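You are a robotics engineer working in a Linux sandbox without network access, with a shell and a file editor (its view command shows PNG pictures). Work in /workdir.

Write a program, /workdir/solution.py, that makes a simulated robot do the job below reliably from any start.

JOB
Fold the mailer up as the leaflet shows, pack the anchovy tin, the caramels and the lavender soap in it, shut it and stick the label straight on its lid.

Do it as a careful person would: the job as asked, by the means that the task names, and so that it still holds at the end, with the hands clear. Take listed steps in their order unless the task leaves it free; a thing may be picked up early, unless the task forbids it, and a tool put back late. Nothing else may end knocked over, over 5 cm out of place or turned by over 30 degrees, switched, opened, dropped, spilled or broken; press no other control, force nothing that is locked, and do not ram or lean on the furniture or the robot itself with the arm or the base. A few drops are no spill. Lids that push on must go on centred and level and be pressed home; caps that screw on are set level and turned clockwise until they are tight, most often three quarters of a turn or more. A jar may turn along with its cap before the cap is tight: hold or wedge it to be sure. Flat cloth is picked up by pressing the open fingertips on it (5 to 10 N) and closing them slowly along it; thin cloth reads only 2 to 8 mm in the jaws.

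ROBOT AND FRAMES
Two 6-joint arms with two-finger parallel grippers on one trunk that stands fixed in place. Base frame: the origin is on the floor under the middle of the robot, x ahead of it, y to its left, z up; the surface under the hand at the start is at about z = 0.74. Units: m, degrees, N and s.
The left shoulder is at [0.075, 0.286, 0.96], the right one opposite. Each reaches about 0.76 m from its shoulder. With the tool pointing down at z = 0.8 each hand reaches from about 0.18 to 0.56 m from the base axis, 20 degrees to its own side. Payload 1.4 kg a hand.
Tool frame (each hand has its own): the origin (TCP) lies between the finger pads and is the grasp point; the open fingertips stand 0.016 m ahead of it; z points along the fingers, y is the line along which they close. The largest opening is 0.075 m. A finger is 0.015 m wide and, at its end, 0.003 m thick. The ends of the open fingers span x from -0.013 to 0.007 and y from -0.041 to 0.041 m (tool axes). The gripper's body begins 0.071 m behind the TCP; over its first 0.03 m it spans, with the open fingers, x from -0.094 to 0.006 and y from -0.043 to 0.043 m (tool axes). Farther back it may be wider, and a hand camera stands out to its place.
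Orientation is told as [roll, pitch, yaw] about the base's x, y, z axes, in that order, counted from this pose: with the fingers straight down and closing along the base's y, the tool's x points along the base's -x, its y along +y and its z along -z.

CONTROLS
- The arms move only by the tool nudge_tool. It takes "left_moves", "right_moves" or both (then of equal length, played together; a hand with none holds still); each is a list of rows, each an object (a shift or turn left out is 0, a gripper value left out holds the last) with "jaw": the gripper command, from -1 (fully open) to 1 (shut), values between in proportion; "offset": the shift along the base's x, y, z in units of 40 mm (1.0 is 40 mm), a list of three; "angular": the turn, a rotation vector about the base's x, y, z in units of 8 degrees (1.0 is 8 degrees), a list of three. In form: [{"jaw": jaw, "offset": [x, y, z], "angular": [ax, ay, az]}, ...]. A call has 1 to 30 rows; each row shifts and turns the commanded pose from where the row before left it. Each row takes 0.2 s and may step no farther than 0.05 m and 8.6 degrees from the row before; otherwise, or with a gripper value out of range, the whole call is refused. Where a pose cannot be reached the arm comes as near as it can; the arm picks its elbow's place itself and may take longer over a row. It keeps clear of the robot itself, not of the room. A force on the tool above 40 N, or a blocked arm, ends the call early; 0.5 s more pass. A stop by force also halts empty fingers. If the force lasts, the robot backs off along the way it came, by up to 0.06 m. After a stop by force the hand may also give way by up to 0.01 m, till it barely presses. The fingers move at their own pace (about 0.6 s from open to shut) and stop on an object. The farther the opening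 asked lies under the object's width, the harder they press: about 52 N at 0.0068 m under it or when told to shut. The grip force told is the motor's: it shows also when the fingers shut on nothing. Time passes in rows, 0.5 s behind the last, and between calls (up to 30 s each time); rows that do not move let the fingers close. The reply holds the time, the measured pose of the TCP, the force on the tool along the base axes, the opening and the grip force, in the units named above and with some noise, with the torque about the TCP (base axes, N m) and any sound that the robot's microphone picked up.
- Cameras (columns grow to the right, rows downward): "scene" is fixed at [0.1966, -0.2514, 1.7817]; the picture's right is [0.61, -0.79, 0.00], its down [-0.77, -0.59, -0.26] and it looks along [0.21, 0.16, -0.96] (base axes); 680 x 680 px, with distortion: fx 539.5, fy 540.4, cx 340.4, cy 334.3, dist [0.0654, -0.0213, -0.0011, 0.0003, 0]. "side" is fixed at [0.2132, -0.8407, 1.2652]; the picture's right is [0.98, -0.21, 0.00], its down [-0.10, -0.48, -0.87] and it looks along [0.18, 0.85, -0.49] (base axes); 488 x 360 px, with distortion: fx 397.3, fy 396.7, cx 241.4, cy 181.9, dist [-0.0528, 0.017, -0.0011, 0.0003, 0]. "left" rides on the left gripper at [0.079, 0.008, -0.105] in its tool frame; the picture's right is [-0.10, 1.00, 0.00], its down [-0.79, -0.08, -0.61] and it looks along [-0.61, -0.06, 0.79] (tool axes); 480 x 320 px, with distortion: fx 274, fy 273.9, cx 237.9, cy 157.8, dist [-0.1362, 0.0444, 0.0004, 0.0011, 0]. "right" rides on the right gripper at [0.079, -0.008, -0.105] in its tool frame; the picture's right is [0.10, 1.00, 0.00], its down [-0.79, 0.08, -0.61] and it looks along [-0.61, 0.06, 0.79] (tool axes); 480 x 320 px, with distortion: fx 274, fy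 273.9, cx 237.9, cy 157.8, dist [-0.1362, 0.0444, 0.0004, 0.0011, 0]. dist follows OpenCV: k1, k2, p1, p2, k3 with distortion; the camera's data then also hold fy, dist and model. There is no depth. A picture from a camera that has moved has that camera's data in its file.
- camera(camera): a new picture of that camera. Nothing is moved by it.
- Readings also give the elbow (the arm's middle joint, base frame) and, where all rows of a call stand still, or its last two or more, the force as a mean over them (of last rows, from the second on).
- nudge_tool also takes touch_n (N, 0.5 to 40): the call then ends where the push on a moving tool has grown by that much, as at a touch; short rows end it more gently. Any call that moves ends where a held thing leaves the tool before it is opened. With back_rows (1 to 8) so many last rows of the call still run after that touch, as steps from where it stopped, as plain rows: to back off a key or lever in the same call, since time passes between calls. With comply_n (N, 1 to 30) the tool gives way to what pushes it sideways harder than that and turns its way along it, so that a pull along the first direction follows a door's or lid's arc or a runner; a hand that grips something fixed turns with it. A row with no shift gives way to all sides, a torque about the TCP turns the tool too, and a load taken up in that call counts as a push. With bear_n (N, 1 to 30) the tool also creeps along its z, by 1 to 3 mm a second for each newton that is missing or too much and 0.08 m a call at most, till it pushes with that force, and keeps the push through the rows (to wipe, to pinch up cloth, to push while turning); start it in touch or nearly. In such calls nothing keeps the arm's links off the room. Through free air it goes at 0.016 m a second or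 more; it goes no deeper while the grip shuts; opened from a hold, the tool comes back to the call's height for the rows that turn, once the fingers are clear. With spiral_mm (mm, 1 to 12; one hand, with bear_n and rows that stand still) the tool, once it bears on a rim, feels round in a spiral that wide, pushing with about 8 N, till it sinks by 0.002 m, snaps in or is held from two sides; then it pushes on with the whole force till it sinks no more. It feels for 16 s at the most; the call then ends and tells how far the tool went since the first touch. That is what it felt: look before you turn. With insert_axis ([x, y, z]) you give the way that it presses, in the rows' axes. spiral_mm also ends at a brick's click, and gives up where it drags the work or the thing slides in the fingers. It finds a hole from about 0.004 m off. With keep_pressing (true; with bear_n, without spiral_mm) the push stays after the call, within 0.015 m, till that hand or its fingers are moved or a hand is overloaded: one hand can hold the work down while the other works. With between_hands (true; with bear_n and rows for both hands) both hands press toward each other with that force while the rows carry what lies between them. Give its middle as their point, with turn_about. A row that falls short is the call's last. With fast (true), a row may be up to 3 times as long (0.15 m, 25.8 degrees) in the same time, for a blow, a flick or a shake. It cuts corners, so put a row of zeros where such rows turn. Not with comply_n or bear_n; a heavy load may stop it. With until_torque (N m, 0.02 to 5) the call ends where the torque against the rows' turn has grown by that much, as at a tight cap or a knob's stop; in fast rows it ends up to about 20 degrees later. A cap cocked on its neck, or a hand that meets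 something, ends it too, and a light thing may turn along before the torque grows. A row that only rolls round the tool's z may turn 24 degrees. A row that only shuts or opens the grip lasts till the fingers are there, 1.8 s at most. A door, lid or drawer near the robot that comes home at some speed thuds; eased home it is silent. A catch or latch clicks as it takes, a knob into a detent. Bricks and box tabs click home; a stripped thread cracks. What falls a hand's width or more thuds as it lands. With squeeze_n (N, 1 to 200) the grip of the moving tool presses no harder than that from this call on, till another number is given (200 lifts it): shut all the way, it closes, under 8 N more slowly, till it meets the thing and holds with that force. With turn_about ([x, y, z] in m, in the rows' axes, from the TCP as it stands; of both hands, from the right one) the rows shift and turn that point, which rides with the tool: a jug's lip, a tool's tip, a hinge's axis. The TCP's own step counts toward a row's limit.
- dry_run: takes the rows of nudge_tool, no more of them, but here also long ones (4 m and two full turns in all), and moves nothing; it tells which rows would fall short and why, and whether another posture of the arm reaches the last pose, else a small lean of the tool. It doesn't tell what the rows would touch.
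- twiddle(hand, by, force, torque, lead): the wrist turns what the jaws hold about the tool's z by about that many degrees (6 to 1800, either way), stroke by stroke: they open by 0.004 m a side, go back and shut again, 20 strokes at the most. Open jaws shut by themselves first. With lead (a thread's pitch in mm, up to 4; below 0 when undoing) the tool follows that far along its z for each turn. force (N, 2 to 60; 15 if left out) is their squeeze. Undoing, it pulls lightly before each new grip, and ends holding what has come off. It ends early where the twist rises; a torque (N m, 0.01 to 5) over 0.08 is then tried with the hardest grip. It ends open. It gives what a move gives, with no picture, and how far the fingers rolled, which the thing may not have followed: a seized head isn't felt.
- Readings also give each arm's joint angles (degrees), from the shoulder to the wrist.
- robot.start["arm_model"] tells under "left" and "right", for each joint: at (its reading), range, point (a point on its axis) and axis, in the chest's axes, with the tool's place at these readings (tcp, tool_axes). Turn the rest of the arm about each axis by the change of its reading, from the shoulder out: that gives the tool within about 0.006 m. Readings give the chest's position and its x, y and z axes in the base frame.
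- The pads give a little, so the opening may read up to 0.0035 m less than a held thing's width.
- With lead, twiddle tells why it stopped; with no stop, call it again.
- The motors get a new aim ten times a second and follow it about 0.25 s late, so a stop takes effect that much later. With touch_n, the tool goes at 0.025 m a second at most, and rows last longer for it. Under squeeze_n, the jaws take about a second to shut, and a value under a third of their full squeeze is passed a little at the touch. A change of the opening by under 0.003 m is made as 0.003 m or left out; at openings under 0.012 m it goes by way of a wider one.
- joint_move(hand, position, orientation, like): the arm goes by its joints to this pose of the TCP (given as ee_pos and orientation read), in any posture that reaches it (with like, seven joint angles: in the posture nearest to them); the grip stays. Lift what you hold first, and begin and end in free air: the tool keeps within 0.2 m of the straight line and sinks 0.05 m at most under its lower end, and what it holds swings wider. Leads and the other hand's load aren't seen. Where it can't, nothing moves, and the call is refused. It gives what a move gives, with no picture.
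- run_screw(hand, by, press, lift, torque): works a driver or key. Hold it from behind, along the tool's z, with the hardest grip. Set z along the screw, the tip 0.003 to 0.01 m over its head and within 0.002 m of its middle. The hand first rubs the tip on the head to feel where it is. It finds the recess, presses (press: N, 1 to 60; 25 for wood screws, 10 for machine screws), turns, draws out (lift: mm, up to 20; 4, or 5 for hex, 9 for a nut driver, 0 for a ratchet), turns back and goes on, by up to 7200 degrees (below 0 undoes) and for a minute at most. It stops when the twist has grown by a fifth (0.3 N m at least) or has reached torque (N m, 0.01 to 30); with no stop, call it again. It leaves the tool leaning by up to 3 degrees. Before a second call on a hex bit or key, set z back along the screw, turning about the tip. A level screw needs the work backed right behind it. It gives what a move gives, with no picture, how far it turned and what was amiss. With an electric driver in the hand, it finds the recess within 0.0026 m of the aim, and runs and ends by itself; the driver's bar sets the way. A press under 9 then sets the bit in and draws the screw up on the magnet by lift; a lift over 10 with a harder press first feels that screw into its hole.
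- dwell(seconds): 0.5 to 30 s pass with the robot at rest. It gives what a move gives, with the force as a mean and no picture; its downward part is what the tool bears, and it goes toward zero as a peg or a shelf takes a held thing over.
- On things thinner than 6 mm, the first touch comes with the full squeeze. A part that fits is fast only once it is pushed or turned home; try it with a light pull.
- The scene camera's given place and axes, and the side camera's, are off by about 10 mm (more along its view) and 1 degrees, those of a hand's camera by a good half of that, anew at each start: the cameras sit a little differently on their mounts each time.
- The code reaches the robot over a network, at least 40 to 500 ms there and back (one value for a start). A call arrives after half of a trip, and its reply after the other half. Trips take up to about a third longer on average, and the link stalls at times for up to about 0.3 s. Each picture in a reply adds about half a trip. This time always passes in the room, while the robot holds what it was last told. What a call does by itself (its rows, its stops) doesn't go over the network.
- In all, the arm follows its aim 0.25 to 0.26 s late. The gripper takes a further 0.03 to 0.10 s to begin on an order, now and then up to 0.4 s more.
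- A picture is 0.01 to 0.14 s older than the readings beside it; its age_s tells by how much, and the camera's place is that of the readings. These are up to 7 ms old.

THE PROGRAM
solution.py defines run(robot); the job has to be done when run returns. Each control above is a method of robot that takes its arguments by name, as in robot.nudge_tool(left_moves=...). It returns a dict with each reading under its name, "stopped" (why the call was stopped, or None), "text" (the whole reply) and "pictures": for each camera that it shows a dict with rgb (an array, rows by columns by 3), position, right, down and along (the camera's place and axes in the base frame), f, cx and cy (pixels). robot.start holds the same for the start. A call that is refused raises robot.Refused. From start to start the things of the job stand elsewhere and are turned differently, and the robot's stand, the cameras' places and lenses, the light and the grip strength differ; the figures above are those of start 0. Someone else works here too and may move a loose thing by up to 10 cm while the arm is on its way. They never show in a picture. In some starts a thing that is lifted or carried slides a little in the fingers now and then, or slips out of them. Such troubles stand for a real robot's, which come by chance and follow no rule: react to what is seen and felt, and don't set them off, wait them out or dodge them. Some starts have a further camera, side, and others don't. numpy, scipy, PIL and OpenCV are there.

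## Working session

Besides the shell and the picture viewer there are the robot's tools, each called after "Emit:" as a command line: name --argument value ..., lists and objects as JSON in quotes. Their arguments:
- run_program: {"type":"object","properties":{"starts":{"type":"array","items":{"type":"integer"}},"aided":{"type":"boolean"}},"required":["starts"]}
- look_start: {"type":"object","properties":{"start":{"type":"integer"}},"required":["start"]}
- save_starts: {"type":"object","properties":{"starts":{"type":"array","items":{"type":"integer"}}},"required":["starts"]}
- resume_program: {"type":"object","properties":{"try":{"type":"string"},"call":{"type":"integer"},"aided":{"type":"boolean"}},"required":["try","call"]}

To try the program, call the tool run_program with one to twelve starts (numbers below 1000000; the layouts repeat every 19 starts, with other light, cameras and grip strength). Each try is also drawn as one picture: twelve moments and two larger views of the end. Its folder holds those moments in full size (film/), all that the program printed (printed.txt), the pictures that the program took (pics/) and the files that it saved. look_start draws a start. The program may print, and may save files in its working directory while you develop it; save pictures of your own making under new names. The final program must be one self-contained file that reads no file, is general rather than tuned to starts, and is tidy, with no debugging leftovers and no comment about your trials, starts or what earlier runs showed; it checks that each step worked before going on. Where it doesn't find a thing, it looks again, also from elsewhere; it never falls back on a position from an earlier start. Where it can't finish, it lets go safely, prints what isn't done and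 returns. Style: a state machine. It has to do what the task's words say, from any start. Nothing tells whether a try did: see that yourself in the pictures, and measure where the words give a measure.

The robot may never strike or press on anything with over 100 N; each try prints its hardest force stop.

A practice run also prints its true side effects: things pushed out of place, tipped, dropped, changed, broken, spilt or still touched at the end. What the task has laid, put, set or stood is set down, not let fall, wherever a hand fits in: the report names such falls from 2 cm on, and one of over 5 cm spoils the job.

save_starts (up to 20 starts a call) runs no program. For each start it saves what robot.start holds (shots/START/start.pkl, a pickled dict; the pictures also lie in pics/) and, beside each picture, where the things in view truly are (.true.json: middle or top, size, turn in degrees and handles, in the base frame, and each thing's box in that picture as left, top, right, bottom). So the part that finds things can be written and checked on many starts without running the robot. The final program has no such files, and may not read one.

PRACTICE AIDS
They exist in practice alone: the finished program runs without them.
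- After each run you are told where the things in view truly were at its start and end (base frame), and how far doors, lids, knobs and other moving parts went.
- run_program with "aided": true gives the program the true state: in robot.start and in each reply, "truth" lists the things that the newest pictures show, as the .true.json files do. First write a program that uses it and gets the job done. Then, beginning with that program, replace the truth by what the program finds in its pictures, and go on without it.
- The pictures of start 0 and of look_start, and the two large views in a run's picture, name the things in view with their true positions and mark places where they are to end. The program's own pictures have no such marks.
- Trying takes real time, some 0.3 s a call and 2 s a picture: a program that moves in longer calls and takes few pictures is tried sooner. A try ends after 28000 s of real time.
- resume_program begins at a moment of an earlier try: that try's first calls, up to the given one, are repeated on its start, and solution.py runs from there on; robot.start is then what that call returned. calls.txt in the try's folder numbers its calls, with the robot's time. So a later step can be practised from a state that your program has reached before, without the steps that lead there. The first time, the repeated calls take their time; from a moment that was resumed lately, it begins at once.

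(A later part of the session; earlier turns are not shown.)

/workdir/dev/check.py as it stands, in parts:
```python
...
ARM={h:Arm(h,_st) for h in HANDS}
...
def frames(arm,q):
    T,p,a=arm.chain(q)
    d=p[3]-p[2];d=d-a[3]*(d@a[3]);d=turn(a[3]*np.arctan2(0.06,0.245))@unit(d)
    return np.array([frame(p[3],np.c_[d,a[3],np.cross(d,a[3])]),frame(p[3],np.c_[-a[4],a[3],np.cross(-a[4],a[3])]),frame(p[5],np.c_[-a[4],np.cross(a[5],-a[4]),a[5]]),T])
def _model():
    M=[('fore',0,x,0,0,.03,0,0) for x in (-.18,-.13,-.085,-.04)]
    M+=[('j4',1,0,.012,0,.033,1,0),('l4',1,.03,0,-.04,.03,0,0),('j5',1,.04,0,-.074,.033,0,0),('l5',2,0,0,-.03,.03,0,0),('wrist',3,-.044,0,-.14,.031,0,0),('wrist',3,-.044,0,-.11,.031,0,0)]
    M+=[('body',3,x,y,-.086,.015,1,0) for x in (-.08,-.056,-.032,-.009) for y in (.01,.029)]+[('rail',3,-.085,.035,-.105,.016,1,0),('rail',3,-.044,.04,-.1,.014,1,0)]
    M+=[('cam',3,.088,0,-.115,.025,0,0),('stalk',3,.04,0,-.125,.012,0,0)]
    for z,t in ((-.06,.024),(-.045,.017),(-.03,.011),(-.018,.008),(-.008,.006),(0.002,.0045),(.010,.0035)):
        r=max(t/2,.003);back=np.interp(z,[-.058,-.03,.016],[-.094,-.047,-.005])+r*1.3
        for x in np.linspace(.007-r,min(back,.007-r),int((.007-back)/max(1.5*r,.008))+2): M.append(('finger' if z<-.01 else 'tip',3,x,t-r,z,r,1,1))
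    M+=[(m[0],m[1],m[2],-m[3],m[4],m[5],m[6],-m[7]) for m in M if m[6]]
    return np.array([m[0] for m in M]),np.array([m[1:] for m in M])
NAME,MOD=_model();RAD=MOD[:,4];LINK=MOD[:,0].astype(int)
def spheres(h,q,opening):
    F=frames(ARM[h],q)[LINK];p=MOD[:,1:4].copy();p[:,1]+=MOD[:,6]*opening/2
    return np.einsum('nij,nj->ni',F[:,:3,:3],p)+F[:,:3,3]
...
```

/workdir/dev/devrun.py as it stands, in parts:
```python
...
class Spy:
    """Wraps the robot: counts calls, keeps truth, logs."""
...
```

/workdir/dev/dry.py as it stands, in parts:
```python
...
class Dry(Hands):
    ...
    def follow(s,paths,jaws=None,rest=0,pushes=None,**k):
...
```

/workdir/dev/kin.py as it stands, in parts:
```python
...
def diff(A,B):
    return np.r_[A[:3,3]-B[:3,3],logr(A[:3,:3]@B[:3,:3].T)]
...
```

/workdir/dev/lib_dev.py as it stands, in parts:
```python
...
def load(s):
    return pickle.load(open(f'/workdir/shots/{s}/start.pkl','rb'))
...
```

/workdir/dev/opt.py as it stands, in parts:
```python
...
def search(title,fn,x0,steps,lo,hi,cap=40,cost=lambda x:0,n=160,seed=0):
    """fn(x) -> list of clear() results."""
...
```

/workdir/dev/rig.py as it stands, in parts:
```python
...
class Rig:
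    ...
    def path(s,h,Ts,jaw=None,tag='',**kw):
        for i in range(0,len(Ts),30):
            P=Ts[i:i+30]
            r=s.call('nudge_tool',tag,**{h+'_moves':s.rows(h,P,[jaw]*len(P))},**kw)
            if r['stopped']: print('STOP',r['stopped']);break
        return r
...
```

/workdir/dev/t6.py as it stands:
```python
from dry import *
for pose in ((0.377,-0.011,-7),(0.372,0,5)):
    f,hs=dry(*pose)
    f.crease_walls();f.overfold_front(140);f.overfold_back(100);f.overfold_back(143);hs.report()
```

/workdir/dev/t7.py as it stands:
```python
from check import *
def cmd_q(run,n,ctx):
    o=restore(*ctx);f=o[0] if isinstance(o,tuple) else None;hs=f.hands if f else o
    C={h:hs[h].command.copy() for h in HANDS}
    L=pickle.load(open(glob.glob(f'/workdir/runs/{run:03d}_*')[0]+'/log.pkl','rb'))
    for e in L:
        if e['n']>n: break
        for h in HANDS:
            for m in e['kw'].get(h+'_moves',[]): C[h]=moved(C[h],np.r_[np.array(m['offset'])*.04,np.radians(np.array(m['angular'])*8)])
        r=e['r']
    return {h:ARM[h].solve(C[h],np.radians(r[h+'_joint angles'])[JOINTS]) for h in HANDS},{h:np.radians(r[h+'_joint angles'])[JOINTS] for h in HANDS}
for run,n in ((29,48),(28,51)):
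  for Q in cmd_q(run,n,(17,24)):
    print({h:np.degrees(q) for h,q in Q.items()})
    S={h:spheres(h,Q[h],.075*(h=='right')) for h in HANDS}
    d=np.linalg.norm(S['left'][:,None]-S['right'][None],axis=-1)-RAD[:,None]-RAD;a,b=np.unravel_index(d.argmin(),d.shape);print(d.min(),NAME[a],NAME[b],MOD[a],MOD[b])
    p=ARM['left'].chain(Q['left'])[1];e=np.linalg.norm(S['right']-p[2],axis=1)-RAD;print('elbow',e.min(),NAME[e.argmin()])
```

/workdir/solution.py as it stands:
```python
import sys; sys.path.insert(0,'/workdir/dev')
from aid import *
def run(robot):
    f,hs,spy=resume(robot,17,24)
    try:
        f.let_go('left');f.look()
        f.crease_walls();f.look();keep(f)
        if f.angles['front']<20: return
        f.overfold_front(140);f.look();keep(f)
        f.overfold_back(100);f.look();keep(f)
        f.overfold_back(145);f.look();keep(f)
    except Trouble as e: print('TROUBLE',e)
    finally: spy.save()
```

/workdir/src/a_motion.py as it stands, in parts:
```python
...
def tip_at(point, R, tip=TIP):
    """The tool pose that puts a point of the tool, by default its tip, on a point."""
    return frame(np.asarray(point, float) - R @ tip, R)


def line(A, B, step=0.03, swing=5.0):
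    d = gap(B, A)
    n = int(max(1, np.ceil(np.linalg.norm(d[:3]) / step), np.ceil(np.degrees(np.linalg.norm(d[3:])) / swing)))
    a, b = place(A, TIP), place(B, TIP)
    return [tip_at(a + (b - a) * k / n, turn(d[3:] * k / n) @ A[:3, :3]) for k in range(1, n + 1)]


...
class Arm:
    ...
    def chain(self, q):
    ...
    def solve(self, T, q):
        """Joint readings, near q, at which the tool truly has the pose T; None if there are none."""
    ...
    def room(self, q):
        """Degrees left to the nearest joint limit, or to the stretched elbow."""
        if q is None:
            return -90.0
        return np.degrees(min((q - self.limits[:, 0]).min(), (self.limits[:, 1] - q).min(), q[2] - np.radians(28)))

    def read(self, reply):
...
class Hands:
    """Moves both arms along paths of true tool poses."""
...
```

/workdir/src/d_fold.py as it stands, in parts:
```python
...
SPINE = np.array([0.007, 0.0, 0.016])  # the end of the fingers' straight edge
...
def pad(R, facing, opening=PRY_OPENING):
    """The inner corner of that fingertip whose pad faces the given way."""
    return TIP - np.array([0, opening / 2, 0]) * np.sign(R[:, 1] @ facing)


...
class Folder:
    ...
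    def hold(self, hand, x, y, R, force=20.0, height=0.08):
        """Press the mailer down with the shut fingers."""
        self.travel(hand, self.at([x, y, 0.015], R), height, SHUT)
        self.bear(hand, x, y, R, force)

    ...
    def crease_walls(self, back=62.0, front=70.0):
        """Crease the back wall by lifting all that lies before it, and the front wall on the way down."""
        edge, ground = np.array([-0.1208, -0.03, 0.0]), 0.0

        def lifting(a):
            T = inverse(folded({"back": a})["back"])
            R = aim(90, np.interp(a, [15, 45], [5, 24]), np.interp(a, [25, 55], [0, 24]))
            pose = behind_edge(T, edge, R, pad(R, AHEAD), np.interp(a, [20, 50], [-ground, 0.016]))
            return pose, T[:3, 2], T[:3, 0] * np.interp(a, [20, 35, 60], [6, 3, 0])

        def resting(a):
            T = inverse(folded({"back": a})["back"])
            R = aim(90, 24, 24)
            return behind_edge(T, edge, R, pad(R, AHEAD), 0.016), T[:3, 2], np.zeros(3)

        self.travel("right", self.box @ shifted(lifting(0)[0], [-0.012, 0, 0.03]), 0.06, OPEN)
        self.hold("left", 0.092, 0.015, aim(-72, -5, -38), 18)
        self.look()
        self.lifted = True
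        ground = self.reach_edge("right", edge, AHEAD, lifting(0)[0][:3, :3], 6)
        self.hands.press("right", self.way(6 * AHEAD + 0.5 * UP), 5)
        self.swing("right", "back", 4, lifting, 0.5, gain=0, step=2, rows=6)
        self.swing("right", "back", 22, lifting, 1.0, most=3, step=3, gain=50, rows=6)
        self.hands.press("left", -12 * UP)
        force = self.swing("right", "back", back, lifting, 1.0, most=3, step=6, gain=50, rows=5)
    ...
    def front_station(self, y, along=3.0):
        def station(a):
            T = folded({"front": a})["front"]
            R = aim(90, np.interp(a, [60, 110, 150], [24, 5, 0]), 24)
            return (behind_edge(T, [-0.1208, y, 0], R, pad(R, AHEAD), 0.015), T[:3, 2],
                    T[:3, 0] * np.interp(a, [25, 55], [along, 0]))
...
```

```bash
cd /workdir; cat runs/016_start5/solution.py; cat runs/024_start5/solution.py | head -50; tail -5 runs/016_start5/calls.txt
```

```text
import sys,re; sys.path.insert(0,'/workdir/dev')
from devrun import *
from sol import *
def run(robot):
    spy=Spy(robot);hs=Hands(spy);out=[];rng=np.random.default_rng(0)
    home={h:tip_at([0.33,0.25*SIDE[h],0.9],aim(0)) for h in HANDS}
    def rows(h,poses):
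        T=hs[h].command;r=[]
        for P in poses:
            s=gap(P,T);T=P;r.append({"offset":(s[:3]/0.04).tolist(),"angular":(np.degrees(s[3:])/8).tolist()})
        return r
    def dry(**p): return robot.dry_run(**{h+'_moves':rows(h,v) for h,v in p.items()})['text']
    def ok(h,P):
        q=hs[h].q;Q=[]
        for T in P:
            q=hs[h].solve(T,q)
            if hs[h].room(q)<5: return None
            Q.append(q)
        return Q
    def rand(h): return aim(-SIDE[h]*rng.uniform(-70,150),rng.uniform(-15,45),-SIDE[h]*rng.uniform(-5,55))
    for jaw in (SHUT,OPEN):
        hs.follow({h:line(hs[h].goal,home[h]) for h in HANDS},{h:jaw for h in HANDS},rest=4)
        n=0
        while n<170:
            pl=np.array([rng.uniform(0.3,0.45),rng.uniform(0.0,0.08),rng.uniform(0.745,0.85)]);RL,RR=rand('left'),rand('right')
            pr=pl+[rng.uniform(-.07,.07),0,rng.uniform(-.05,.05)];pr[2]=max(pr[2],0.745)
            ys=np.linspace(-0.24,0.02,30)
            L=[tip_at(pl,RL)]*30;R=[tip_at(pr+[0,y,0],RR) for y in ys]
            ql,qr=ok('left',L[:1]),ok('right',R)
            if ql is None or qr is None: continue
            out.append(dict(kind='hh',jaw=jaw,ql=ql[0],qr=qr,text=dry(left=L,right=R)));n+=1
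        n=0
        while n<90:
            p=np.array([0,rng.uniform(-0.35,0.05),rng.uniform(0.745,0.85)]);RR=rand('right')
            R=[tip_at(p+[x,0,0],RR) for x in np.linspace(0.38,0.17,30)]
            qr=None
            for k in (30,25,20,15):
                qr=ok('right',R[:k])
                if qr: break
            if qr is None: continue
            out.append(dict(kind='body',jaw=jaw,ql=hs['left'].q,qr=qr,text=dry(right=R[:k])));n+=1
    pickle.dump(out,open('dry.pkl','wb'))
import sys,re; sys.path.insert(0,'/workdir/dev')
from aid import *
from check import spheres,RAD,NAME
def run(robot):
    f,hs,spy=resume(robot,23,77)
    L,Rr=hs['left'],hs['right'];rng=np.random.default_rng(1)
    hs.go('left',tip_at([0.36,0.27,0.9],aim(0,5,0)),jaw=SHUT)
    A=spheres('right',Rr.q,0);qc=Rr.solve(Rr.true_pose(Rr.errors,Rr.q,Rr.weight(Rr.q),0),Rr.q)
    qc=Rr.goal_q+Rr.levers(Rr.q).T@Rr.push/STIFFNESS;C=spheres('right',qc,0);print('dq',np.degrees(qc-Rr.q),'moved',np.linalg.norm(A-C,axis=1).max())
    def dist(S,X):
        d=np.linalg.norm(S[:,None]-X[None],axis=-1)-RAD[:,None]-RAD;a,b=np.unravel_index(d.argmin(),d.shape);return f'{d.min()*1e3:.0f} {NAME[a]}/{NAME[b]}'
    n=0
    while n<22:
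        R=aim(rng.uniform(-100,60),rng.uniform(0,25),rng.uniform(-35,0));p=np.array([rng.uniform(0.3,0.48),0.12,rng.uniform(0.76,0.95)])
        P=line(L.goal,tip_at(p,R),1,60)[-1:]+[tip_at(p-[0,0.008*k,0],R) for k in range(1,30)]
        Q=[];q=L.q
        for T in P:
            q=L.solve(T,q)
            if L.room(q)<5: break
            Q.append(q)
        if len(Q)<30: continue
        n+=1;T=L.command;rows=[]
        for q in Q:
            X=L.chain(q)[0];s=gap(X,T);T=X;rows.append({"offset":(s[:3]/0.04).tolist(),"angular":(np.degrees(s[3:])/8).tolist()})
        t=robot.dry_run(left_moves=rows)['text']
        m=re.search(r'left hand would fall short.*?\(row (\d+): ([^;]*); short by ([\d.]+)',t)
        k=int(m.group(1))-1 if m else 29;S_=spheres('left',Q[k],0)
        print(k,m.group(2)[-12:] if m else None,'| actual',dist(S_,A),'| commanded',dist(S_,C))
518 143.7 s dry_run
519 144.0 s dry_run
520 144.3 s dry_run
521 144.5 s dry_run
522 144.8 s dry_run
```

```bash
cd /workdir; cp solution.py dev/exp_walls.py; cat > solution.py <<'E'
import sys,re; sys.path.insert(0,'/workdir/dev')
from devrun import *
from sol import *
def run(robot):
    spy=Spy(robot);hs=Hands(spy);out=[];rng=np.random.default_rng(5)
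    home={h:tip_at([0.33,0.25*SIDE[h],0.9],aim(0)) for h in HANDS}
    def rows(h,poses):
        T=hs[h].command;r=[]
        for P in poses:
            s=gap(P,T);T=P;r.append({"offset":(s[:3]/0.04).tolist(),"angular":(np.degrees(s[3:])/8).tolist()})
        return r
    def dry(**p): return robot.dry_run(**{h+'_moves':rows(h,v) for h,v in p.items()})['text']
    def ok(h,P):
        q=hs[h].q;Q=[]
        for T in P:
            q=hs[h].solve(T,q)
            if hs[h].room(q)<5: break
            Q.append(q)
        return Q
    def rand(h): return aim(-SIDE[h]*rng.uniform(-70,150),rng.uniform(-20,45),-SIDE[h]*rng.uniform(-15,45))
    hs.follow({h:line(hs[h].goal,home[h]) for h in HANDS},{h:SHUT for h in HANDS},rest=4)
    n=0
    while n<450:
        pl=np.array([rng.uniform(0.26,0.52),rng.uniform(-0.06,0.08),rng.uniform(0.70,0.88)]);RL,RR=rand('left'),rand('right')
        pr=np.array([rng.uniform(0.26,0.52),pl[1],rng.uniform(0.70,0.9)])
        if abs(pr[0]-pl[0])<0.09: continue
        ys=np.linspace(-0.16,0.10,30)
        L=[tip_at(pl,RL)];R=[tip_at(pr+[0,y,0],RR) for y in ys]
        ql,qr=ok('left',L),ok('right',R)
        if not ql or len(qr)<15: continue
        out.append(dict(kind='hh',jaw=SHUT,ql=ql[0],qr=qr,text=dry(left=L*len(qr),right=R[:len(qr)])));n+=1
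    pickle.dump(out,open('dry.pkl','wb'))
E
```

```text
(no output)
```

Emit:
run_program --starts '[5]'

```text
start 5: the program ran to its end; ended at 124 s after 451 calls; force stops 0; side effects: none; picture: runs/030_start5/film.png
truly, at the start (base frame, m): mailer middle [0.387, -0.059, 0.741], turned -102.0 degrees; anchovy tin middle [0.393, 0.273, 0.749], turned -74.0 degrees; mailer inside top [0.391, -0.06, 0.743], turned -102.0 degrees; caramels middle [0.613, 0.199, 0.749], turned 107.0 degrees; lavender soap middle [0.326, -0.37, 0.749], turned 77.0 degrees; label middle [0.448, -0.416, 0.815], turned -95.0 degrees; mailer left front ear middle [0.326, 0.078, 0.741], turned to -0.0 degrees (shut 90.0, open 0.0); mailer front wall middle [0.299, -0.04, 0.741], turned to 0.0 degrees (shut 90.0, open 0.0); mailer left outer wall middle [0.415, 0.068, 0.741], turned to -0.0 degrees (shut 90.0, open 0.0); mailer right front ear middle [0.274, -0.159, 0.741], turned to -0.0 degrees (shut 90.0, open 0.0); mailer left wall top middle [0.422, 0.102, 0.741], turned to 0.0 degrees (shut 90.0, open 0.0); mailer right outer wall middle [0.359, -0.186, 0.741], turned to -0.0 degrees (shut 90.0, open 0.0); mailer right wall top middle [0.352, -0.22, 0.741], turned to 0.0 degrees (shut 90.0, open 0.0); mailer left inner wall middle [0.429, 0.135, 0.741], turned to 0.0 degrees (shut 90.0, open 0.0); mailer right inner wall middle [0.345, -0.254, 0.741], turned to 0.0 degrees (shut 90.0, open 0.0); mailer right back ear middle [0.448, -0.197, 0.741], turned to 0.0 degrees (shut 90.0, open 0.0)
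truly, at the end (base frame, m): mailer middle [0.387, -0.059, 0.741], turned -102.0 degrees; anchovy tin middle [0.393, 0.273, 0.749], turned -74.0 degrees; mailer inside top [0.391, -0.06, 0.743], turned -102.0 degrees; caramels middle [0.613, 0.199, 0.749], turned 107.0 degrees; lavender soap middle [0.326, -0.37, 0.749], turned 77.0 degrees; label middle [0.448, -0.416, 0.815], turned -95.0 degrees; mailer right inner wall middle [0.345, -0.254, 0.741], turned to 0.0 degrees (shut 90.0, open 0.0); mailer right wall top middle [0.352, -0.22, 0.741], turned to 0.0 degrees (shut 90.0, open 0.0); mailer right outer wall middle [0.359, -0.186, 0.741], turned to -0.0 degrees (shut 90.0, open 0.0); mailer right front ear middle [0.274, -0.159, 0.741], turned to -0.0 degrees (shut 90.0, open 0.0); mailer right back ear middle [0.448, -0.197, 0.741], turned to 0.0 degrees (shut 90.0, open 0.0); mailer left inner wall middle [0.429, 0.135, 0.741], turned to 0.0 degrees (shut 90.0, open 0.0); mailer left front ear middle [0.326, 0.078, 0.741], turned to -0.0 degrees (shut 90.0, open 0.0); mailer left wall top middle [0.422, 0.102, 0.741], turned to 0.0 degrees (shut 90.0, open 0.0); mailer left outer wall middle [0.415, 0.068, 0.741], turned to -0.0 degrees (shut 90.0, open 0.0); label feeder middle [0.484, -0.419, 0.777], turned -95.0 degrees
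truly, parts that move: mailer left front ear turns from 90 (shut) to 0 (open) degrees: -0 at the start, -0 to -0 on the way, -0 at the end; mailer front wall turns from 90 (shut) to 0 (open) degrees: 0 at the start, 0 to 0 on the way, 0 at the end; mailer left outer wall turns from 90 (shut) to 0 (open) degrees: -0 at the start, -0 to -0 on the way, -0 at the end; mailer right front ear turns from 90 (shut) to 0 (open) degrees: -0 at the start, -0 to -0 on the way, -0 at the end; mailer left wall top turns from 90 (shut) to 0 (open) degrees: 0 at the start, 0 to 0 on the way, 0 at the end; mailer right outer wall turns from 90 (shut) to 0 (open) degrees: -0 at the start, -0 to -0 on the way, -0 at the end; mailer right wall top turns from 90 (shut) to 0 (open) degrees: 0 at the start, 0 to 0 on the way, 0 at the end; mailer left inner wall turns from 90 (shut) to 0 (open) degrees: 0 at the start, 0 to 0 on the way, 0 at the end
```

```bash
cd /workdir/dev; cat > t8.py <<'E'
from check import *
import re,collections
out=[];c=collections.Counter()
for run in ('016','030'):
  for d in pickle.load(open(f'/workdir/runs/{run}_start5/dry.pkl','rb')):
    if d['kind']!='hh': continue
    m=re.search(r'right hand would fall short.*?\(row (\d+): ([^;]*); short by ([\d.]+)',d['text'])
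    why=m.group(2) if m else 'none';k=int(m.group(1))-1 if m else None
    c[run,why,'left' if 'left hand would fall' in d['text'] else '',k==0]+=1
    if not m or 'other' not in why or k==0 or 'left hand would fall' in d['text']: continue
    q=(d['qr'][k]+d['qr'][k-1])/2;o=.075*(d['jaw']==OPEN)
    L,R=spheres('left',d['ql'],o),spheres('right',q,o)
    D=np.linalg.norm(L[:,None]-R[None],axis=-1)-RAD[:,None]-RAD;a,b=np.unravel_index(D.argmin(),D.shape)
    out.append((run,D.min()*1e3,tuple(sorted((NAME[a],NAME[b])))))
print(c)
G=collections.defaultdict(list)
for r,v,k in out: G[k].append(v)
for k,v in sorted(G.items(),key=lambda x:-len(x[1])): print(k,len(v),np.percentile(v,[0,25,50,75,100]))
E
python3 t8.py
```

```text
Counter({('030', 'the arm would meet the other arm', '', False): 256, ('016', 'none', '', False): 175, ('016', 'the arm would meet the other arm', '', False): 152, ('030', 'none', '', False): 125, ('030', 'none', 'left', False): 25, ('030', "the arm would meet the robot's body", '', True): 21, ('030', 'the arm would meet the other arm', 'left', True): 18, ('016', "the arm would meet the robot's body", '', True): 9, ('030', 'the arm would meet the other arm', 'left', False): 5, ('016', 'none', 'left', False): 2, ('016', 'the arm would meet the other arm', 'left', False): 1, ('016', "the arm would meet the robot's body", 'left', False): 1})
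(np.str_('body'), np.str_('finger')) 47 [-24.4 -19.5 -16.8 -12.   19.1]
(np.str_('finger'), np.str_('rail')) 40 [-23.8 -15.3   0.4  19.5  63.9]
(np.str_('body'), np.str_('rail')) 39 [-26.5 -18.7  -5.1  10.4  57.4]
(np.str_('body'), np.str_('body')) 21 [-23.7 -19.4 -11.7  -0.3  51.2]
(np.str_('cam'), np.str_('wrist')) 21 [-43.1 -31.5 -19.5 -15.1   0.3]
(np.str_('cam'), np.str_('finger')) 21 [-29.8 -17.9  -8.2  22.7  54.9]
(np.str_('j4'), np.str_('rail')) 19 [-3.7  8.4 17.7 40.7 64.5]
(np.str_('rail'), np.str_('rail')) 17 [-24.7 -15.4  -2.8   4.7  26.1]
(np.str_('cam'), np.str_('j5')) 14 [-28.2 -13.   -3.3   5.8  15.7]
(np.str_('cam'), np.str_('j4')) 14 [-16.6  -5.2   5.4  24.1  52.8]
(np.str_('cam'), np.str_('rail')) 13 [-23.1 -16.9  -9.   16.7  43.9]
(np.str_('j5'), np.str_('rail')) 11 [-7.1  3.1  6.2 10.4 20.2]
(np.str_('finger'), np.str_('finger')) 10 [-21.9 -16.8 -13.4 -11.1  -0.6]
(np.str_('fore'), np.str_('j5')) 9 [27.6 30.4 38.4 63.4 91.1]
(np.str_('rail'), np.str_('tip')) 8 [-2.2  0.6 17.7 43.6 92.7]
(np.str_('body'), np.str_('cam')) 8 [-16.1 -11.7  -7.5  10.7  81.9]
(np.str_('cam'), np.str_('tip')) 8 [-18.5   4.4  22.4  43.9  83.7]
(np.str_('finger'), np.str_('wrist')) 6 [-34.5 -31.7 -26.2 -19.6  29.1]
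(np.str_('finger'), np.str_('j5')) 6 [ 3.1 19.3 23.3 28.  31.3]
(np.str_('body'), np.str_('j5')) 6 [-3.9  2.2  7.2 10.9 19.8]
(np.str_('body'), np.str_('j4')) 6 [ 8.5 12.1 15.7 19.1 59.2]
(np.str_('finger'), np.str_('l5')) 5 [-33.1 -31.5 -27.9 -20.  -18.9]
(np.str_('fore'), np.str_('rail')) 5 [28.2 46.9 63.5 66.4 85.4]
(np.str_('j4'), np.str_('j5')) 5 [27.2 32.9 33.7 35.  38.8]
(np.str_('body'), np.str_('l4')) 4 [30.8 33.6 34.6 34.7 34.8]
(np.str_('fore'), np.str_('j4')) 4 [41.3 70.5 80.4 82.8 89.4]
(np.str_('finger'), np.str_('j4')) 4 [ 5.3  8.6 12.  14.4 15. ]
(np.str_('cam'), np.str_('cam')) 3 [-12.4  17.5  47.4  53.7  59.9]
(np.str_('body'), np.str_('stalk')) 3 [-13.5 -12.7 -11.8 -11.7 -11.7]
(np.str_('tip'), np.str_('wrist')) 3 [ 3.5  8.7 14.  16.  18.1]
(np.str_('fore'), np.str_('l4')) 3 [49.4 50.  50.6 51.6 52.6]
(np.str_('rail'), np.str_('wrist')) 2 [-21.5 -13.7  -5.9   2.    9.8]
(np.str_('cam'), np.str_('l5')) 2 [-41.9 -33.7 -25.5 -17.3  -9.1]
(np.str_('finger'), np.str_('tip')) 2 [-2.6  5.4 13.4 21.4 29.4]
(np.str_('l4'), np.str_('rail')) 2 [12.3 17.  21.7 26.4 31.1]
(np.str_('finger'), np.str_('l4')) 2 [11.5 15.7 20.  24.3 28.5]
(np.str_('cam'), np.str_('stalk')) 2 [-26.3 -24.6 -22.9 -21.2 -19.5]
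(np.str_('j5'), np.str_('j5')) 2 [ 2.6 12.9 23.3 33.7 44.1]
(np.str_('rail'), np.str_('stalk')) 1 [-20. -20. -20. -20. -20.]
(np.str_('body'), np.str_('l5')) 1 [-25.5 -25.5 -25.5 -25.5 -25.5]
(np.str_('body'), np.str_('tip')) 1 [-0.9 -0.9 -0.9 -0.9 -0.9]
(np.str_('j5'), np.str_('tip')) 1 [18.2 18.2 18.2 18.2 18.2]
(np.str_('finger'), np.str_('stalk')) 1 [-9.6 -9.6 -9.6 -9.6 -9.6]
(np.str_('body'), np.str_('fore')) 1 [24.3 24.3 24.3 24.3 24.3]
(np.str_('fore'), np.str_('fore')) 1 [29.4 29.4 29.4 29.4 29.4]
(np.str_('cam'), np.str_('fore')) 1 [0.6 0.6 0.6 0.6 0.6]
(np.str_('j4'), np.str_('l4')) 1 [31. 31. 31. 31. 31.]
(np.str_('cam'), np.str_('l4')) 1 [6.7 6.7 6.7 6.7 6.7]
(np.str_('j4'), np.str_('tip')) 1 [32.3 32.3 32.3 32.3 32.3]
```

```bash
cd /workdir/dev; cat > t9.py <<'E'
from check import *
import re,collections
D=[]
for run in ('016','030'):
  for d in pickle.load(open(f'/workdir/runs/{run}_start5/dry.pkl','rb')):
    if d['kind']!='hh' or 'left hand would fall' in d['text']: continue
    m=re.search(r'right hand would fall short.*?\(row (\d+): ([^;]*); short by ([\d.]+)',d['text'])
    k=int(m.group(1))-1 if m else None
    if m and ('other' not in m.group(2) or k==0): continue
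    q=d['qr'][-1] if k is None else (d['qr'][k]+d['qr'][k-1])/2
    D.append((k is not None,d['jaw']==OPEN,d['ql'],q))
hit=np.array([d[0] for d in D]);op=np.array([d[1] for d in D])
def pts(h,q):
    T,p,a=ARM[h].chain(q);return np.vstack([p[1:],T[:3,3]])
PL=np.array([pts('left',d[2]) for d in D]);PR=np.array([pts('right',d[3]) for d in D])
print(np.linalg.norm(np.diff(PL[0],axis=0),axis=1)*1e3)
pickle.dump((D,PL,PR),open('hh.pkl','wb'))
def samp(P,i,j): return P[:,i,None]+np.linspace(0,1,21)[:,None]*(P[:,j]-P[:,i])[:,None]
segs={'up':(0,1),'fore':(1,2),'w':(2,3),'w2':(3,4),'hand':(4,5),'wt':(2,5),'ew':(1,3),'ew2':(1,4),'w3t':(3,5)}
for a in segs:
  for b in segs:
    if a>b: continue
    f=lambda a,b:np.linalg.norm(samp(PL,*segs[a])[:,:,None]-samp(PR,*segs[b])[:,None],axis=-1).reshape(len(D),-1).min(1)
    d=np.minimum(f(a,b),f(b,a))*1e3
    print(a,b,'hit',np.percentile(d[hit],[0,1,3,10,25,50]),'free',d[~hit].min().round())
E
python3 t9.py
```

```text
[264.  252.3  83.9  52.9 138.2]
up up hit [232.  291.1 326.2 353.7 374.1 397.4] free 224.0
up w hit [ 81.8  94.  109.1 159.7 249.3 300.7] free 105.0
up w2 hit [ 93.2 104.  114.9 164.3 261.5 313.7] free 105.0
up wt hit [ 81.8 110.7 135.4 187.6 256.6 304.3] free 121.0
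up w3t hit [ 93.2 104.  114.8 161.7 261.5 312.3] free 105.0
fore up hit [ 81.8 110.7 135.4 194.4 259.  303.7] free 121.0
fore fore hit [ 65.1  86.9 110.4 132.1 157.6 175.5] free 47.0
fore w hit [ 64.9  77.   85.3  99.6 111.  131.6] free 18.0
fore w2 hit [ 73.2  83.5  87.2 101.7 112.7 131.7] free 23.0
fore hand hit [ 71.1  87.9 103.7 121.4 139.2 156.4] free 38.0
fore wt hit [ 65.1  76.9  94.1 116.4 131.7 151.2] free 9.0
fore w3t hit [ 69.8  73.2  83.3  96.6 109.8 126.5] free 32.0
w w hit [ 83.   84.7  87.7  93.  101.7 112.3] free 88.0
w w2 hit [ 77.6  81.4  84.7  89.3  97.9 110.3] free 86.0
w wt hit [ 36.4  55.9  67.   79.1  94.8 107.7] free 69.0
w w3t hit [ 36.4  54.1  65.2  78.3  89.4 101.5] free 73.0
w2 w2 hit [ 77.6  81.4  84.9  89.7  99.7 117. ] free 86.0
w2 wt hit [ 42.8  53.6  63.5  77.2  91.5 104. ] free 69.0
w2 w3t hit [41.3 48.5 63.8 73.6 86.  97.2] free 59.0
hand up hit [131.2 153.7 166.  200.  292.7 335.8] free 148.0
hand w hit [ 36.4  61.8  73.7  87.5  97.7 114. ] free 82.0
hand w2 hit [ 42.8  54.7  68.5  81.5  93.6 109. ] free 79.0
hand hand hit [  8.8  16.6  30.2  47.2  72.8 111.4] free 1.0
hand wt hit [  8.8  16.9  29.9  47.2  71.7 106.1] free 1.0
hand w3t hit [ 7.1 14.2 25.8 43.6 66.6 94.3] free 1.0
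wt wt hit [ 10.3  20.1  32.6  48.1  74.4 116. ] free 5.0
ew up hit [ 93.2 103.5 114.9 161.7 257.  302.2] free 105.0
ew fore hit [ 63.   73.6  85.3  98.6 111.3 131.6] free 12.0
ew w hit [ 59.5  71.9  80.   88.4  95.4 106.2] free 10.0
ew w2 hit [ 69.1  74.5  81.1  86.8  94.  105.2] free 9.0
ew hand hit [ 40.1  62.3  73.7  87.5  97.5 112.9] free 12.0
ew wt hit [ 40.1  56.3  66.5  78.7  94.3 106.1] free 13.0
ew ew hit [ 69.1  74.5  81.9  88.9  96.  107.9] free 11.0
ew ew2 hit [ 57.6  67.2  77.1  85.6  94.7 109.9] free 12.0
ew w3t hit [40.1 55.9 64.3 77.3 86.9 96.4] free 11.0
ew2 up hit [131.2 153.7 163.3 199.  282.5 319.9] free 148.0
ew2 fore hit [ 55.1  84.9 102.8 122.2 137.2 152.4] free 4.0
ew2 w hit [ 53.   58.9  76.1  85.5  94.6 109.8] free 20.0
ew2 w2 hit [ 57.6  68.6  77.6  85.9  94.7 110.1] free 19.0
ew2 hand hit [ 31.   58.4  74.8  85.8  99.8 113.6] free 14.0
ew2 wt hit [ 31.   55.1  66.1  81.6  97.7 111.7] free 16.0
ew2 ew2 hit [ 88.3  92.6  96.5 106.2 115.7 127.1] free 32.0
ew2 w3t hit [31.  52.9 62.6 74.3 83.7 96.1] free 10.0
w3t wt hit [ 7.1 14.2 25.8 44.  65.3 93.7] free 5.0
w3t w3t hit [ 7.1 14.2 25.7 44.8 66.4 91.6] free 5.0
```

```bash
cd /workdir/dev; cat > t10.py <<'E'
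from check import *
from scipy.optimize import least_squares
D,PL,PR=pickle.load(open('hh.pkl','rb'))
hit=np.array([d[0] for d in D]);op=np.array([d[1] for d in D])
FL=np.array([frames(ARM['left'],d[2]) for d in D]);FR=np.array([frames(ARM['right'],d[3]) for d in D])
M=[(0,-.245,0,-.05,.045,0,0),(0,-.2,0,0,.04,0,0),(0,-.15,0,0,.04,0,0),(0,-.1,0,0,.04,0,0),(0,-.05,0,0,.04,0,0),(1,0,.012,0,.04,1,0),(1,.03,0,-.04,.035,0,0),(1,.04,0,-.074,.04,0,0),(2,0,0,-.035,.033,0,0),
   (3,-.044,0,-.14,.033,0,0),(3,-.044,0,-.11,.035,0,0),(3,-.075,.022,-.095,.022,1,0),(3,-.044,.024,-.09,.022,1,0),(3,-.012,.022,-.087,.018,1,0),
   (3,-.005,.012,-.055,.01,1,1),(3,-.035,.012,-.055,.01,1,1),(3,-.065,.012,-.06,.01,1,1),(3,-.002,.005,-.025,.007,1,1),(3,-.025,.005,-.025,.007,1,1),(3,-.003,.002,0,.007,1,1),(3,.088,0,-.115,.018,0,0)]
M=np.array(M);link=M[:,0].astype(int)
def sph(F,m):
    out=[];R=[]
    for s in (1,-1):
        for i in range(len(m)):
            if s<0 and not M[i,5]: continue
            p=np.tile(m[i,:3],(len(F),1));p[:,1]=s*(p[:,1]+0.0375*op*M[i,6])
            f=F[:,link[i]];out.append(np.einsum('nij,nj->ni',f[:,:3,:3],p)+f[:,:3,3]);R.append(m[i,3])
    return np.stack(out,1),np.array(R)
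def dist(x):
    m=M[:,1:5]+x.reshape(-1,4)*0.012*np.c_[np.ones(len(M)),M[:,5],np.ones((len(M),2))]
    L,r=sph(FL,m);R,_=sph(FR,m)
    return (np.linalg.norm(L[:,:,None]-R[:,None],axis=-1)-r[:,None]-r).reshape(len(L),-1).min(1),m
def f(x):
    d=dist(x)[0];return np.r_[np.where(hit,d,np.minimum(d,0))/0.004,x]
x=np.zeros(len(M)*4);print(np.percentile(dist(x)[0][hit],[2,10,50,90,98])*1e3)
r=least_squares(f,x,loss='cauchy',f_scale=3,max_nfev=50);d,m=dist(r.x)
print(np.percentile(d[hit],[0,2,10,50,90,98,100])*1e3,'free',np.percentile(d[~hit],[0,2,5,10,20,50])*1e3)
print(np.c_[link,m*1e3,M[:,5:]])
pickle.dump(np.c_[link,m,M[:,5:]],open('hhfit.pkl','wb'))
E
time python3 t10.py
```

```text
[-31.2 -19.2   4.8  37.9  58.4]
[-28.8 -18.   -7.7   0.5  10.7  23.7  48.1] free [-52.3  -8.3  -4.8  -2.2  -0.1   8.2]
[[   0.  -249.7    0.   -43.7   67.8    0.     0. ]
 [   0.  -199.1    0.     1.9   44.9    0.     0. ]
 [   0.  -168.8    0.    12.5   52.1    0.     0. ]
 [   0.   -99.2    0.     2.7   30.7    0.     0. ]
 [   0.   -48.9    0.     7.    47.5    0.     0. ]
 [   1.   -39.4    0.    29.6   47.2    1.     0. ]
 [   1.    45.3    0.   -29.8   35.2    0.     0. ]
 [   1.    72.9    0.   -66.7   28.5    0.     0. ]
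 [   2.     3.     0.   -25.4    3.4    0.     0. ]
 [   3.   -46.6    0.  -167.7   31.9    0.     0. ]
 [   3.   -38.6    0.  -112.9    3.5    0.     0. ]
 [   3.  -104.7   33.7  -98.6   11.5    1.     0. ]
 [   3.   -44.1   47.9  -89.9    7.5    1.     0. ]
 [   3.    11.    29.5 -100.6    9.1    1.     0. ]
 [   3.    -2.2   31.7  -56.7    8.4    1.     1. ]
 [   3.   -40.7    9.7  -63.     4.8    1.     1. ]
 [   3.   -82.8   15.9  -53.3    6.7    1.     1. ]
 [   3.     5.4    0.6  -29.2    1.7    1.     1. ]
 [   3.   -30.1   -0.1  -30.5    5.3    1.     1. ]
 [   3.    -7.     2.8    3.1    5.     1.     1. ]
 [   3.    92.1    0.  -125.8   13.9    0.     0. ]]
real	1m49.686s
user	1m38.844s
sys	0m15.541s
```

```bash
cd /workdir/dev; python3 - <<'E'
s=open('check.py').read()
s=s.replace("M=[('fore',0,x,0,0,.03,0,0) for x in (-.18,-.13,-.085,-.04)]","M=[('fore',0,x,0,.007,.05,0,0) for x in (-.2,-.165,-.125,-.085,-.045)]+[('elbow',0,-.25,0,-.044,.066,0,0),('j4',1,-.036,0,.027,.047,0,0),('j5',1,.07,0,-.067,.031,0,0),('rail',3,-.1,.034,-.099,.013,1,0),('l4',1,.045,0,-.03,.035,0,0)]")
open('check.py','w').write(s)
E
python3 t7.py | grep -v left; python3 t8.py | head -24 | cut -c1-100;  python3 t6.py
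```

```text
0.003337294685115441 fore j5 [ 0.  -0.1  0.   0.   0.1  0.   0. ] [ 1.   0.1  0.  -0.1  0.   0.   0. ]
elbow 0.09948712276715319 j5
0.05215141972122746 fore l4 [ 0.  -0.1  0.   0.   0.1  0.   0. ] [ 1.  0.  0. -0.  0.  0.  0.]
elbow 0.12706372796537396 l4
0.01745396010122867 fore j5 [ 0.  -0.2  0.   0.   0.1  0.   0. ] [ 1.   0.1  0.  -0.1  0.   0.   0. ]
elbow 0.10642329100779971 j5
0.03640865119183377 fore j5 [ 0.  -0.1  0.   0.   0.1  0.   0. ] [ 1.   0.1  0.  -0.1  0.   0.   0. ]
elbow 0.13574201059286076 j5
Counter({('030', 'the arm would meet the other arm', '', False): 256, ('016', 'none', '', False): 17
(np.str_('body'), np.str_('finger')) 38 [-24.4 -19.7 -16.8 -12.8  -0.9]
(np.str_('body'), np.str_('rail')) 37 [-26.5 -22.1 -14.4  -4.8  17.2]
(np.str_('finger'), np.str_('rail')) 31 [-23.8 -16.4 -10.5  -1.3  22.5]
(np.str_('j4'), np.str_('rail')) 27 [-27.2  -5.8   3.4  13.7  23.4]
(np.str_('fore'), np.str_('j5')) 20 [-17.  -11.8  -6.9  -0.2  31.4]
(np.str_('cam'), np.str_('wrist')) 19 [-43.1 -33.6 -24.2 -17.8  -3.4]
(np.str_('j5'), np.str_('rail')) 17 [-24.4 -11.4  -6.5  -1.1   6.5]
(np.str_('rail'), np.str_('rail')) 16 [-24.7 -20.7 -17.8  -7.7  11.5]
(np.str_('j4'), np.str_('j5')) 16 [-21.2 -11.5  -0.9   3.6  12.4]
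(np.str_('cam'), np.str_('j5')) 14 [-28.2 -22.4 -12.2  -8.3   2.3]
(np.str_('cam'), np.str_('j4')) 14 [-21.5 -15.2  -8.8  -5.   13.2]
(np.str_('body'), np.str_('body')) 13 [-23.7 -20.3 -18.4 -11.7  -0.3]
(np.str_('fore'), np.str_('j4')) 12 [-16.3  -5.    0.7  12.1  16.7]
(np.str_('cam'), np.str_('finger')) 11 [-29.8 -25.6 -17.9 -15.2  -1. ]
(np.str_('cam'), np.str_('rail')) 10 [-23.1 -17.8 -12.6  -5.3  12.5]
(np.str_('finger'), np.str_('finger')) 8 [-21.9 -17.  -13.4 -11.7  -0.6]
(np.str_('l4'), np.str_('rail')) 7 [-10.7  -5.1   1.2   2.5   5.1]
(np.str_('elbow'), np.str_('j5')) 7 [-10.4  -2.5   8.6  16.   26.8]
(np.str_('elbow'), np.str_('l4')) 7 [-3.8  0.5  9.4 12.5 14.7]
(np.str_('fore'), np.str_('rail')) 7 [-13.1  -8.6  -5.5  -1.2   8.3]
(np.str_('finger'), np.str_('j4')) 6 [-19.7  -1.6  13.2  21.4  36.4]
(np.str_('elbow'), np.str_('j4')) 6 [-12.2  -9.2  -4.7   0.5   4.3]
(np.str_('finger'), np.str_('l5')) 5 [-33.1 -31.5 -27.9 -20.  -18.9]
box 0.377 -0.011 -7
  crease_walls:155/swing | hands 25 fore/j5
  crease_walls:156/swing | hands 6 fore/j5
  crease_walls:157 | hands 8 fore/j5
  crease_walls:158/swing | hands 11 fore/j5
  crease_walls:171 | l card -15 cam/left front ear | r card -7 finger/front
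  overfold_back:220/travel | l room 3 j3
  overfold_back:221 | l room 8 j4
  overfold_back:224/swing | l card 2 finger/left wing | r card -1 j5/tuck
  overfold_back:225/set_crease | l card 2 finger/left wing
box 0.372 0 5
  crease_walls:156/swing | hands 28 fore/j5
  crease_walls:171 | l card -15 cam/left front ear | r card -7 finger/front
  overfold_back:224/swing | l card 2 finger/left wing | r card -10 j5/tuck
  overfold_back:225/set_crease | l card 2 finger/left wing
```

```bash
cd /workdir; python3 - <<'E'
s=open('src/d_fold.py').read()
s=s.replace("return TIP - np.array([0, opening / 2, 0])","return SPINE - np.array([0, opening / 2, 0])")
s=s.replace("R = aim(90, np.interp(a, [15, 45], [5, 24]), np.interp(a, [25, 55], [0, 24]))","R = aim(np.interp(a, [20, 50], [97, 92]), np.interp(a, [15, 45], [5, 24]), np.interp(a, [20, 50], [15, 24]))")
s=s.replace("aim(90, 24, 24)","aim(92, 24, 24)").replace("R = aim(90, np.interp(a, [60, 110, 150]","R = aim(92, np.interp(a, [60, 110, 150]")
s=s.replace("np.array([-0.1208, -0.03, 0.0]), 0.0","np.array([-0.1208, -0.036, 0.0]), 0.0")
s=s.replace('self.hold("left", 0.092, 0.015, aim(-72, -5, -38), 18)','self.hold("left", 0.092, 0.02, aim(-72, -5, -40), 18)')
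open('src/d_fold.py','w').write(s)
E
cp dev/exp_walls.py solution.py; cd dev; python3 t6.py
```

```text
box 0.377 -0.011 -7
  crease_walls:171 | l card -15 cam/left front ear | r card -7 finger/front
  overfold_front:201/swing | hands 23 rail/finger
  overfold_front:202/set_crease | hands 23 rail/finger
  overfold_back:220/travel | l room 3 j3
  overfold_back:221 | l room 8 j4
  overfold_back:224/swing | l card 2 finger/left wing | r card -1 j5/tuck
  overfold_back:225/set_crease | l card 2 finger/left wing
box 0.372 0 5
  crease_walls:171 | l card -15 cam/left front ear | r card -7 finger/front
  overfold_front:201/swing | hands 23 rail/finger
  overfold_front:202/set_crease | hands 23 rail/finger
  overfold_back:224/swing | l card 2 finger/left wing | r card -10 j5/tuck
  overfold_back:225/set_crease | l card 2 finger/left wing
```

Emit:
resume_program --try "runs/017_start5" --call 24 --aided true

```text
start 5: the program ran to its end; ended at 151 s after 63 calls; force stops 0; side effects: none; picture: runs/031_start5/film.png
truly, at the start (base frame, m): mailer middle [0.387, -0.059, 0.741], turned -102.0 degrees; anchovy tin middle [0.393, 0.273, 0.749], turned -74.0 degrees; mailer inside top [0.391, -0.06, 0.743], turned -102.0 degrees; caramels middle [0.613, 0.199, 0.749], turned 107.0 degrees; lavender soap middle [0.326, -0.37, 0.749], turned 77.0 degrees; label middle [0.448, -0.416, 0.815], turned -95.0 degrees; mailer left front ear middle [0.326, 0.078, 0.741], turned to -0.0 degrees (shut 90.0, open 0.0); mailer front wall middle [0.299, -0.04, 0.741], turned to 0.0 degrees (shut 90.0, open 0.0); mailer left outer wall middle [0.415, 0.068, 0.741], turned to -0.0 degrees (shut 90.0, open 0.0); mailer right front ear middle [0.274,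 -0.159, 0.741], turned to -0.0 degrees (shut 90.0, open 0.0); mailer left wall top middle [0.422, 0.102, 0.741], turned to 0.0 degrees (shut 90.0, open 0.0); mailer right outer wall middle [0.359, -0.186, 0.741], turned to -0.0 degrees (shut 90.0, open 0.0); mailer right wall top middle [0.352, -0.22, 0.741], turned to 0.0 degrees (shut 90.0, open 0.0); mailer left inner wall middle [0.429, 0.135, 0.741], turned to 0.0 degrees (shut 90.0, open 0.0); mailer right inner wall middle [0.345, -0.254, 0.741], turned to 0.0 degrees (shut 90.0, open 0.0); mailer right back ear middle [0.448, -0.197, 0.741], turned to 0.0 degrees (shut 90.0, open 0.0)
truly, at the end (base frame, m): mailer middle [0.377, -0.011, 0.742], turned -97.0 degrees; anchovy tin middle [0.393, 0.273, 0.749], turned -74.0 degrees; mailer inside top [0.381, -0.011, 0.743], turned -97.0 degrees; caramels middle [0.613, 0.199, 0.749], turned 107.0 degrees; lavender soap middle [0.326, -0.37, 0.749], turned 77.0 degrees; label middle [0.448, -0.416, 0.815], turned -95.0 degrees; mailer front wall middle [0.287, 0.0, 0.742], turned to 0.1 degrees (shut 90.0, open 0.0); mailer left outer wall middle [0.393, 0.118, 0.742], turned to 0.0 degrees (shut 90.0, open 0.0); mailer right front ear middle [0.274, -0.121, 0.742], turned to 0.0 degrees (shut 90.0, open 0.0); mailer left back ear middle [0.48, 0.099, 0.743], turned to 0.0 degrees (shut 90.0, open 0.0); mailer left wall top middle [0.397, 0.153, 0.742], turned to -0.0 degrees (shut 90.0, open 0.0); mailer back wall middle [0.467, -0.022, 0.743], turned to 3.5 degrees (shut 90.0, open 0.0); mailer left front ear middle [0.303, 0.12, 0.742], turned to 0.0 degrees (shut 90.0, open 0.0); mailer right outer wall middle [0.361, -0.14, 0.742], turned to 0.0 degrees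 (shut 90.0, open 0.0); mailer left inner wall middle [0.401, 0.187, 0.742], turned to -0.0 degrees (shut 90.0, open 0.0); mailer right wall top middle [0.357, -0.175, 0.742], turned to -0.0 degrees (shut 90.0, open 0.0)
truly, parts that move: mailer left front ear turns from 90 (shut) to 0 (open) degrees: -0 at the start, -0 to -0 on the way, 0 at the end; mailer front wall turns from 90 (shut) to 0 (open) degrees: 0 at the start, 0 to 6 on the way, 0.1 at the end; mailer left outer wall turns from 90 (shut) to 0 (open) degrees: -0 at the start, -0 to 1.4 on the way, 0 at the end; mailer right front ear turns from 90 (shut) to 0 (open) degrees: -0 at the start, -0 to -0 on the way, 0 at the end; mailer left wall top turns from 90 (shut) to 0 (open) degrees: 0 at the start, 0 to 0 on the way, -0 at the end; mailer right outer wall turns from 90 (shut) to 0 (open) degrees: -0 at the start, -0 to 1.2 on the way, 0 at the end; mailer right wall top turns from 90 (shut) to 0 (open) degrees: 0 at the start, 0 to 0 on the way, -0 at the end; mailer left inner wall turns from 90 (shut) to 0 (open) degrees: 0 at the start, 0 to 0 on the way, -0 at the end
[ 0.2 -0.1 -0.8] | BW=1 | 377 -11 743 y-7 t1
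[57] swing 39 force 0.0 r [-69.  -29.7 106.6] miss [-8.9 -2.8 -1.7] felt [ 0.3 -0.2 -0.6] | BW=1 | 377 -11 743 y-7 t1
[58] swing 45 force 0.0 r [-58.2 -29.1 117.2] miss [-6.  -2.  -1.1] felt [ 0.2 -0.2  0. ] | BW=1 | 377 -11 743 y-7 t1
[59] swing 51 force 0.0 r [-46.8 -30.3 124.1] miss [-3.1  0.6  2. ] felt [-0.8 -0.8  1.3] | BW=1 | 377 -11 743 y-7 t1
[60] swing 56 force 0.0 r [-33.5 -27.7 136.7] miss [-2.1 -1.9  0.2] felt [-0.7 -0.8  0.7] | BW=1 | 377 -11 743 y-7 t1
[61] swing 62 force 0.0 r [-19.1 -27.1 146.3] miss [-1.2 -2.6 -0.1] felt [-0.6 -0.8  0.7] | BW=1 | 377 -11 743 y-7 t1
[62] held r [-18.6 -27.3 147.2] miss [-1.7 -2.4 -1. ] felt [-0.4 -0.5  0.3] | BW=1 | 377 -11 743 y-7 t1
[63] eased r [-91.5 -29.9  80.1] miss [2.5 0.2 0.3] felt [ 1.2  0.8 -1.8] | BW=1 | 377 -11 743 y-7 t1
[67] over l [23.1 18.1 30.8] miss [ 1.4  1.9 -1.9] felt [-0.1  0.8  1. ] | BW=2 | 377 -11 742 y-7 t1
[68] tipped r [-114.6  -30.1    5.4] miss [1.  0.4 0.1] felt [0.2 0.  0.7] | BW=2 | 377 -11 742 y-7 t1
[69] pressed r [-97.1 -27.   16. ] miss [-14.5  -3.1  -7.2] felt [0.9 0.2 0.9] | BW=2 | 377 -11 741 y-7 t0
[70] swing 24 force 2.5 r [-90.9 -21.5  24.1] miss [-19.2  -8.6 -11.3] felt [ 0.5 -0.3  0.9] | BW=2 | 377 -11 741 y-7 t0
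[71] swing 28 force 0.0 r [-94.8 -27.5  21.5] miss [-13.5  -2.6  -4.8] felt [-0.3 -0.2 -0.8] | BW=2 | 377 -11 741 y-7 t0
[72] swing 32 force 0.0 r [-95.9 -28.8  22.8] miss [-10.3  -1.3  -2.3] felt [-0.6 -0.5 -0.2] | BW=2 | 377 -11 741 y-7 t0
[73] swing 36 force 0.0 r [-96.1 -29.   25. ] miss [-7.8 -1.1 -0.8] felt [-0.4 -0.4 -0.3] | BW=2 | 377 -11 741 y-7 t0
[74] swing 40 force 0.0 r [-95.7 -29.4  28.2] miss [-5.6 -0.7 -0.6] felt [-0.5 -0.5  0.6] | BW=2 | 377 -11 741 y-7 t0
[76] swing 48 force 2.5 r [-82.6 -21.4  42. ] miss [-13.2  -8.7  -8.4] felt [ 0.1 -0.8  0.9] | BW=2 | 377 -11 741 y-7 t0
[77] swing 55 force 1.0 r [-83.1 -25.2  42.7] miss [-6.5 -4.8 -4. ] felt [-0.4 -0.5 -0.1] | BW=2 | 377 -11 741 y-7 t0
[78] swing 62 force 0.2 r [-79.3 -26.   46.3] miss [-3.8 -4.1 -3.3] felt [-0.   0.  -1.6] | BW=2 | 377 -11 741 y-7 t0
[79] swing 70 force 0.0 r [-74.2 -26.6  47.7] miss [-2.5 -3.4 -1.6] felt [-0.5 -0.5  0.1] | BW=2 | 377 -11 741 y-7 t0
[80] held r [-74.6 -27.1  47.6] miss [-2.2 -3.  -1.5] felt [-0.3 -0.5  0.5] | BW=2 | 377 -11 741 y-7 t0
[81] eased r [-103.   -28.9   25.1] miss [-0.7 -1.2 -0.6] felt [-0.4 -0.5  1.4] | BW=2 | 377 -11 741 y-7 t0
[87] see  | BW=4 | 377 -11 742 y-7 t0
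--- snapshot at call 87
```

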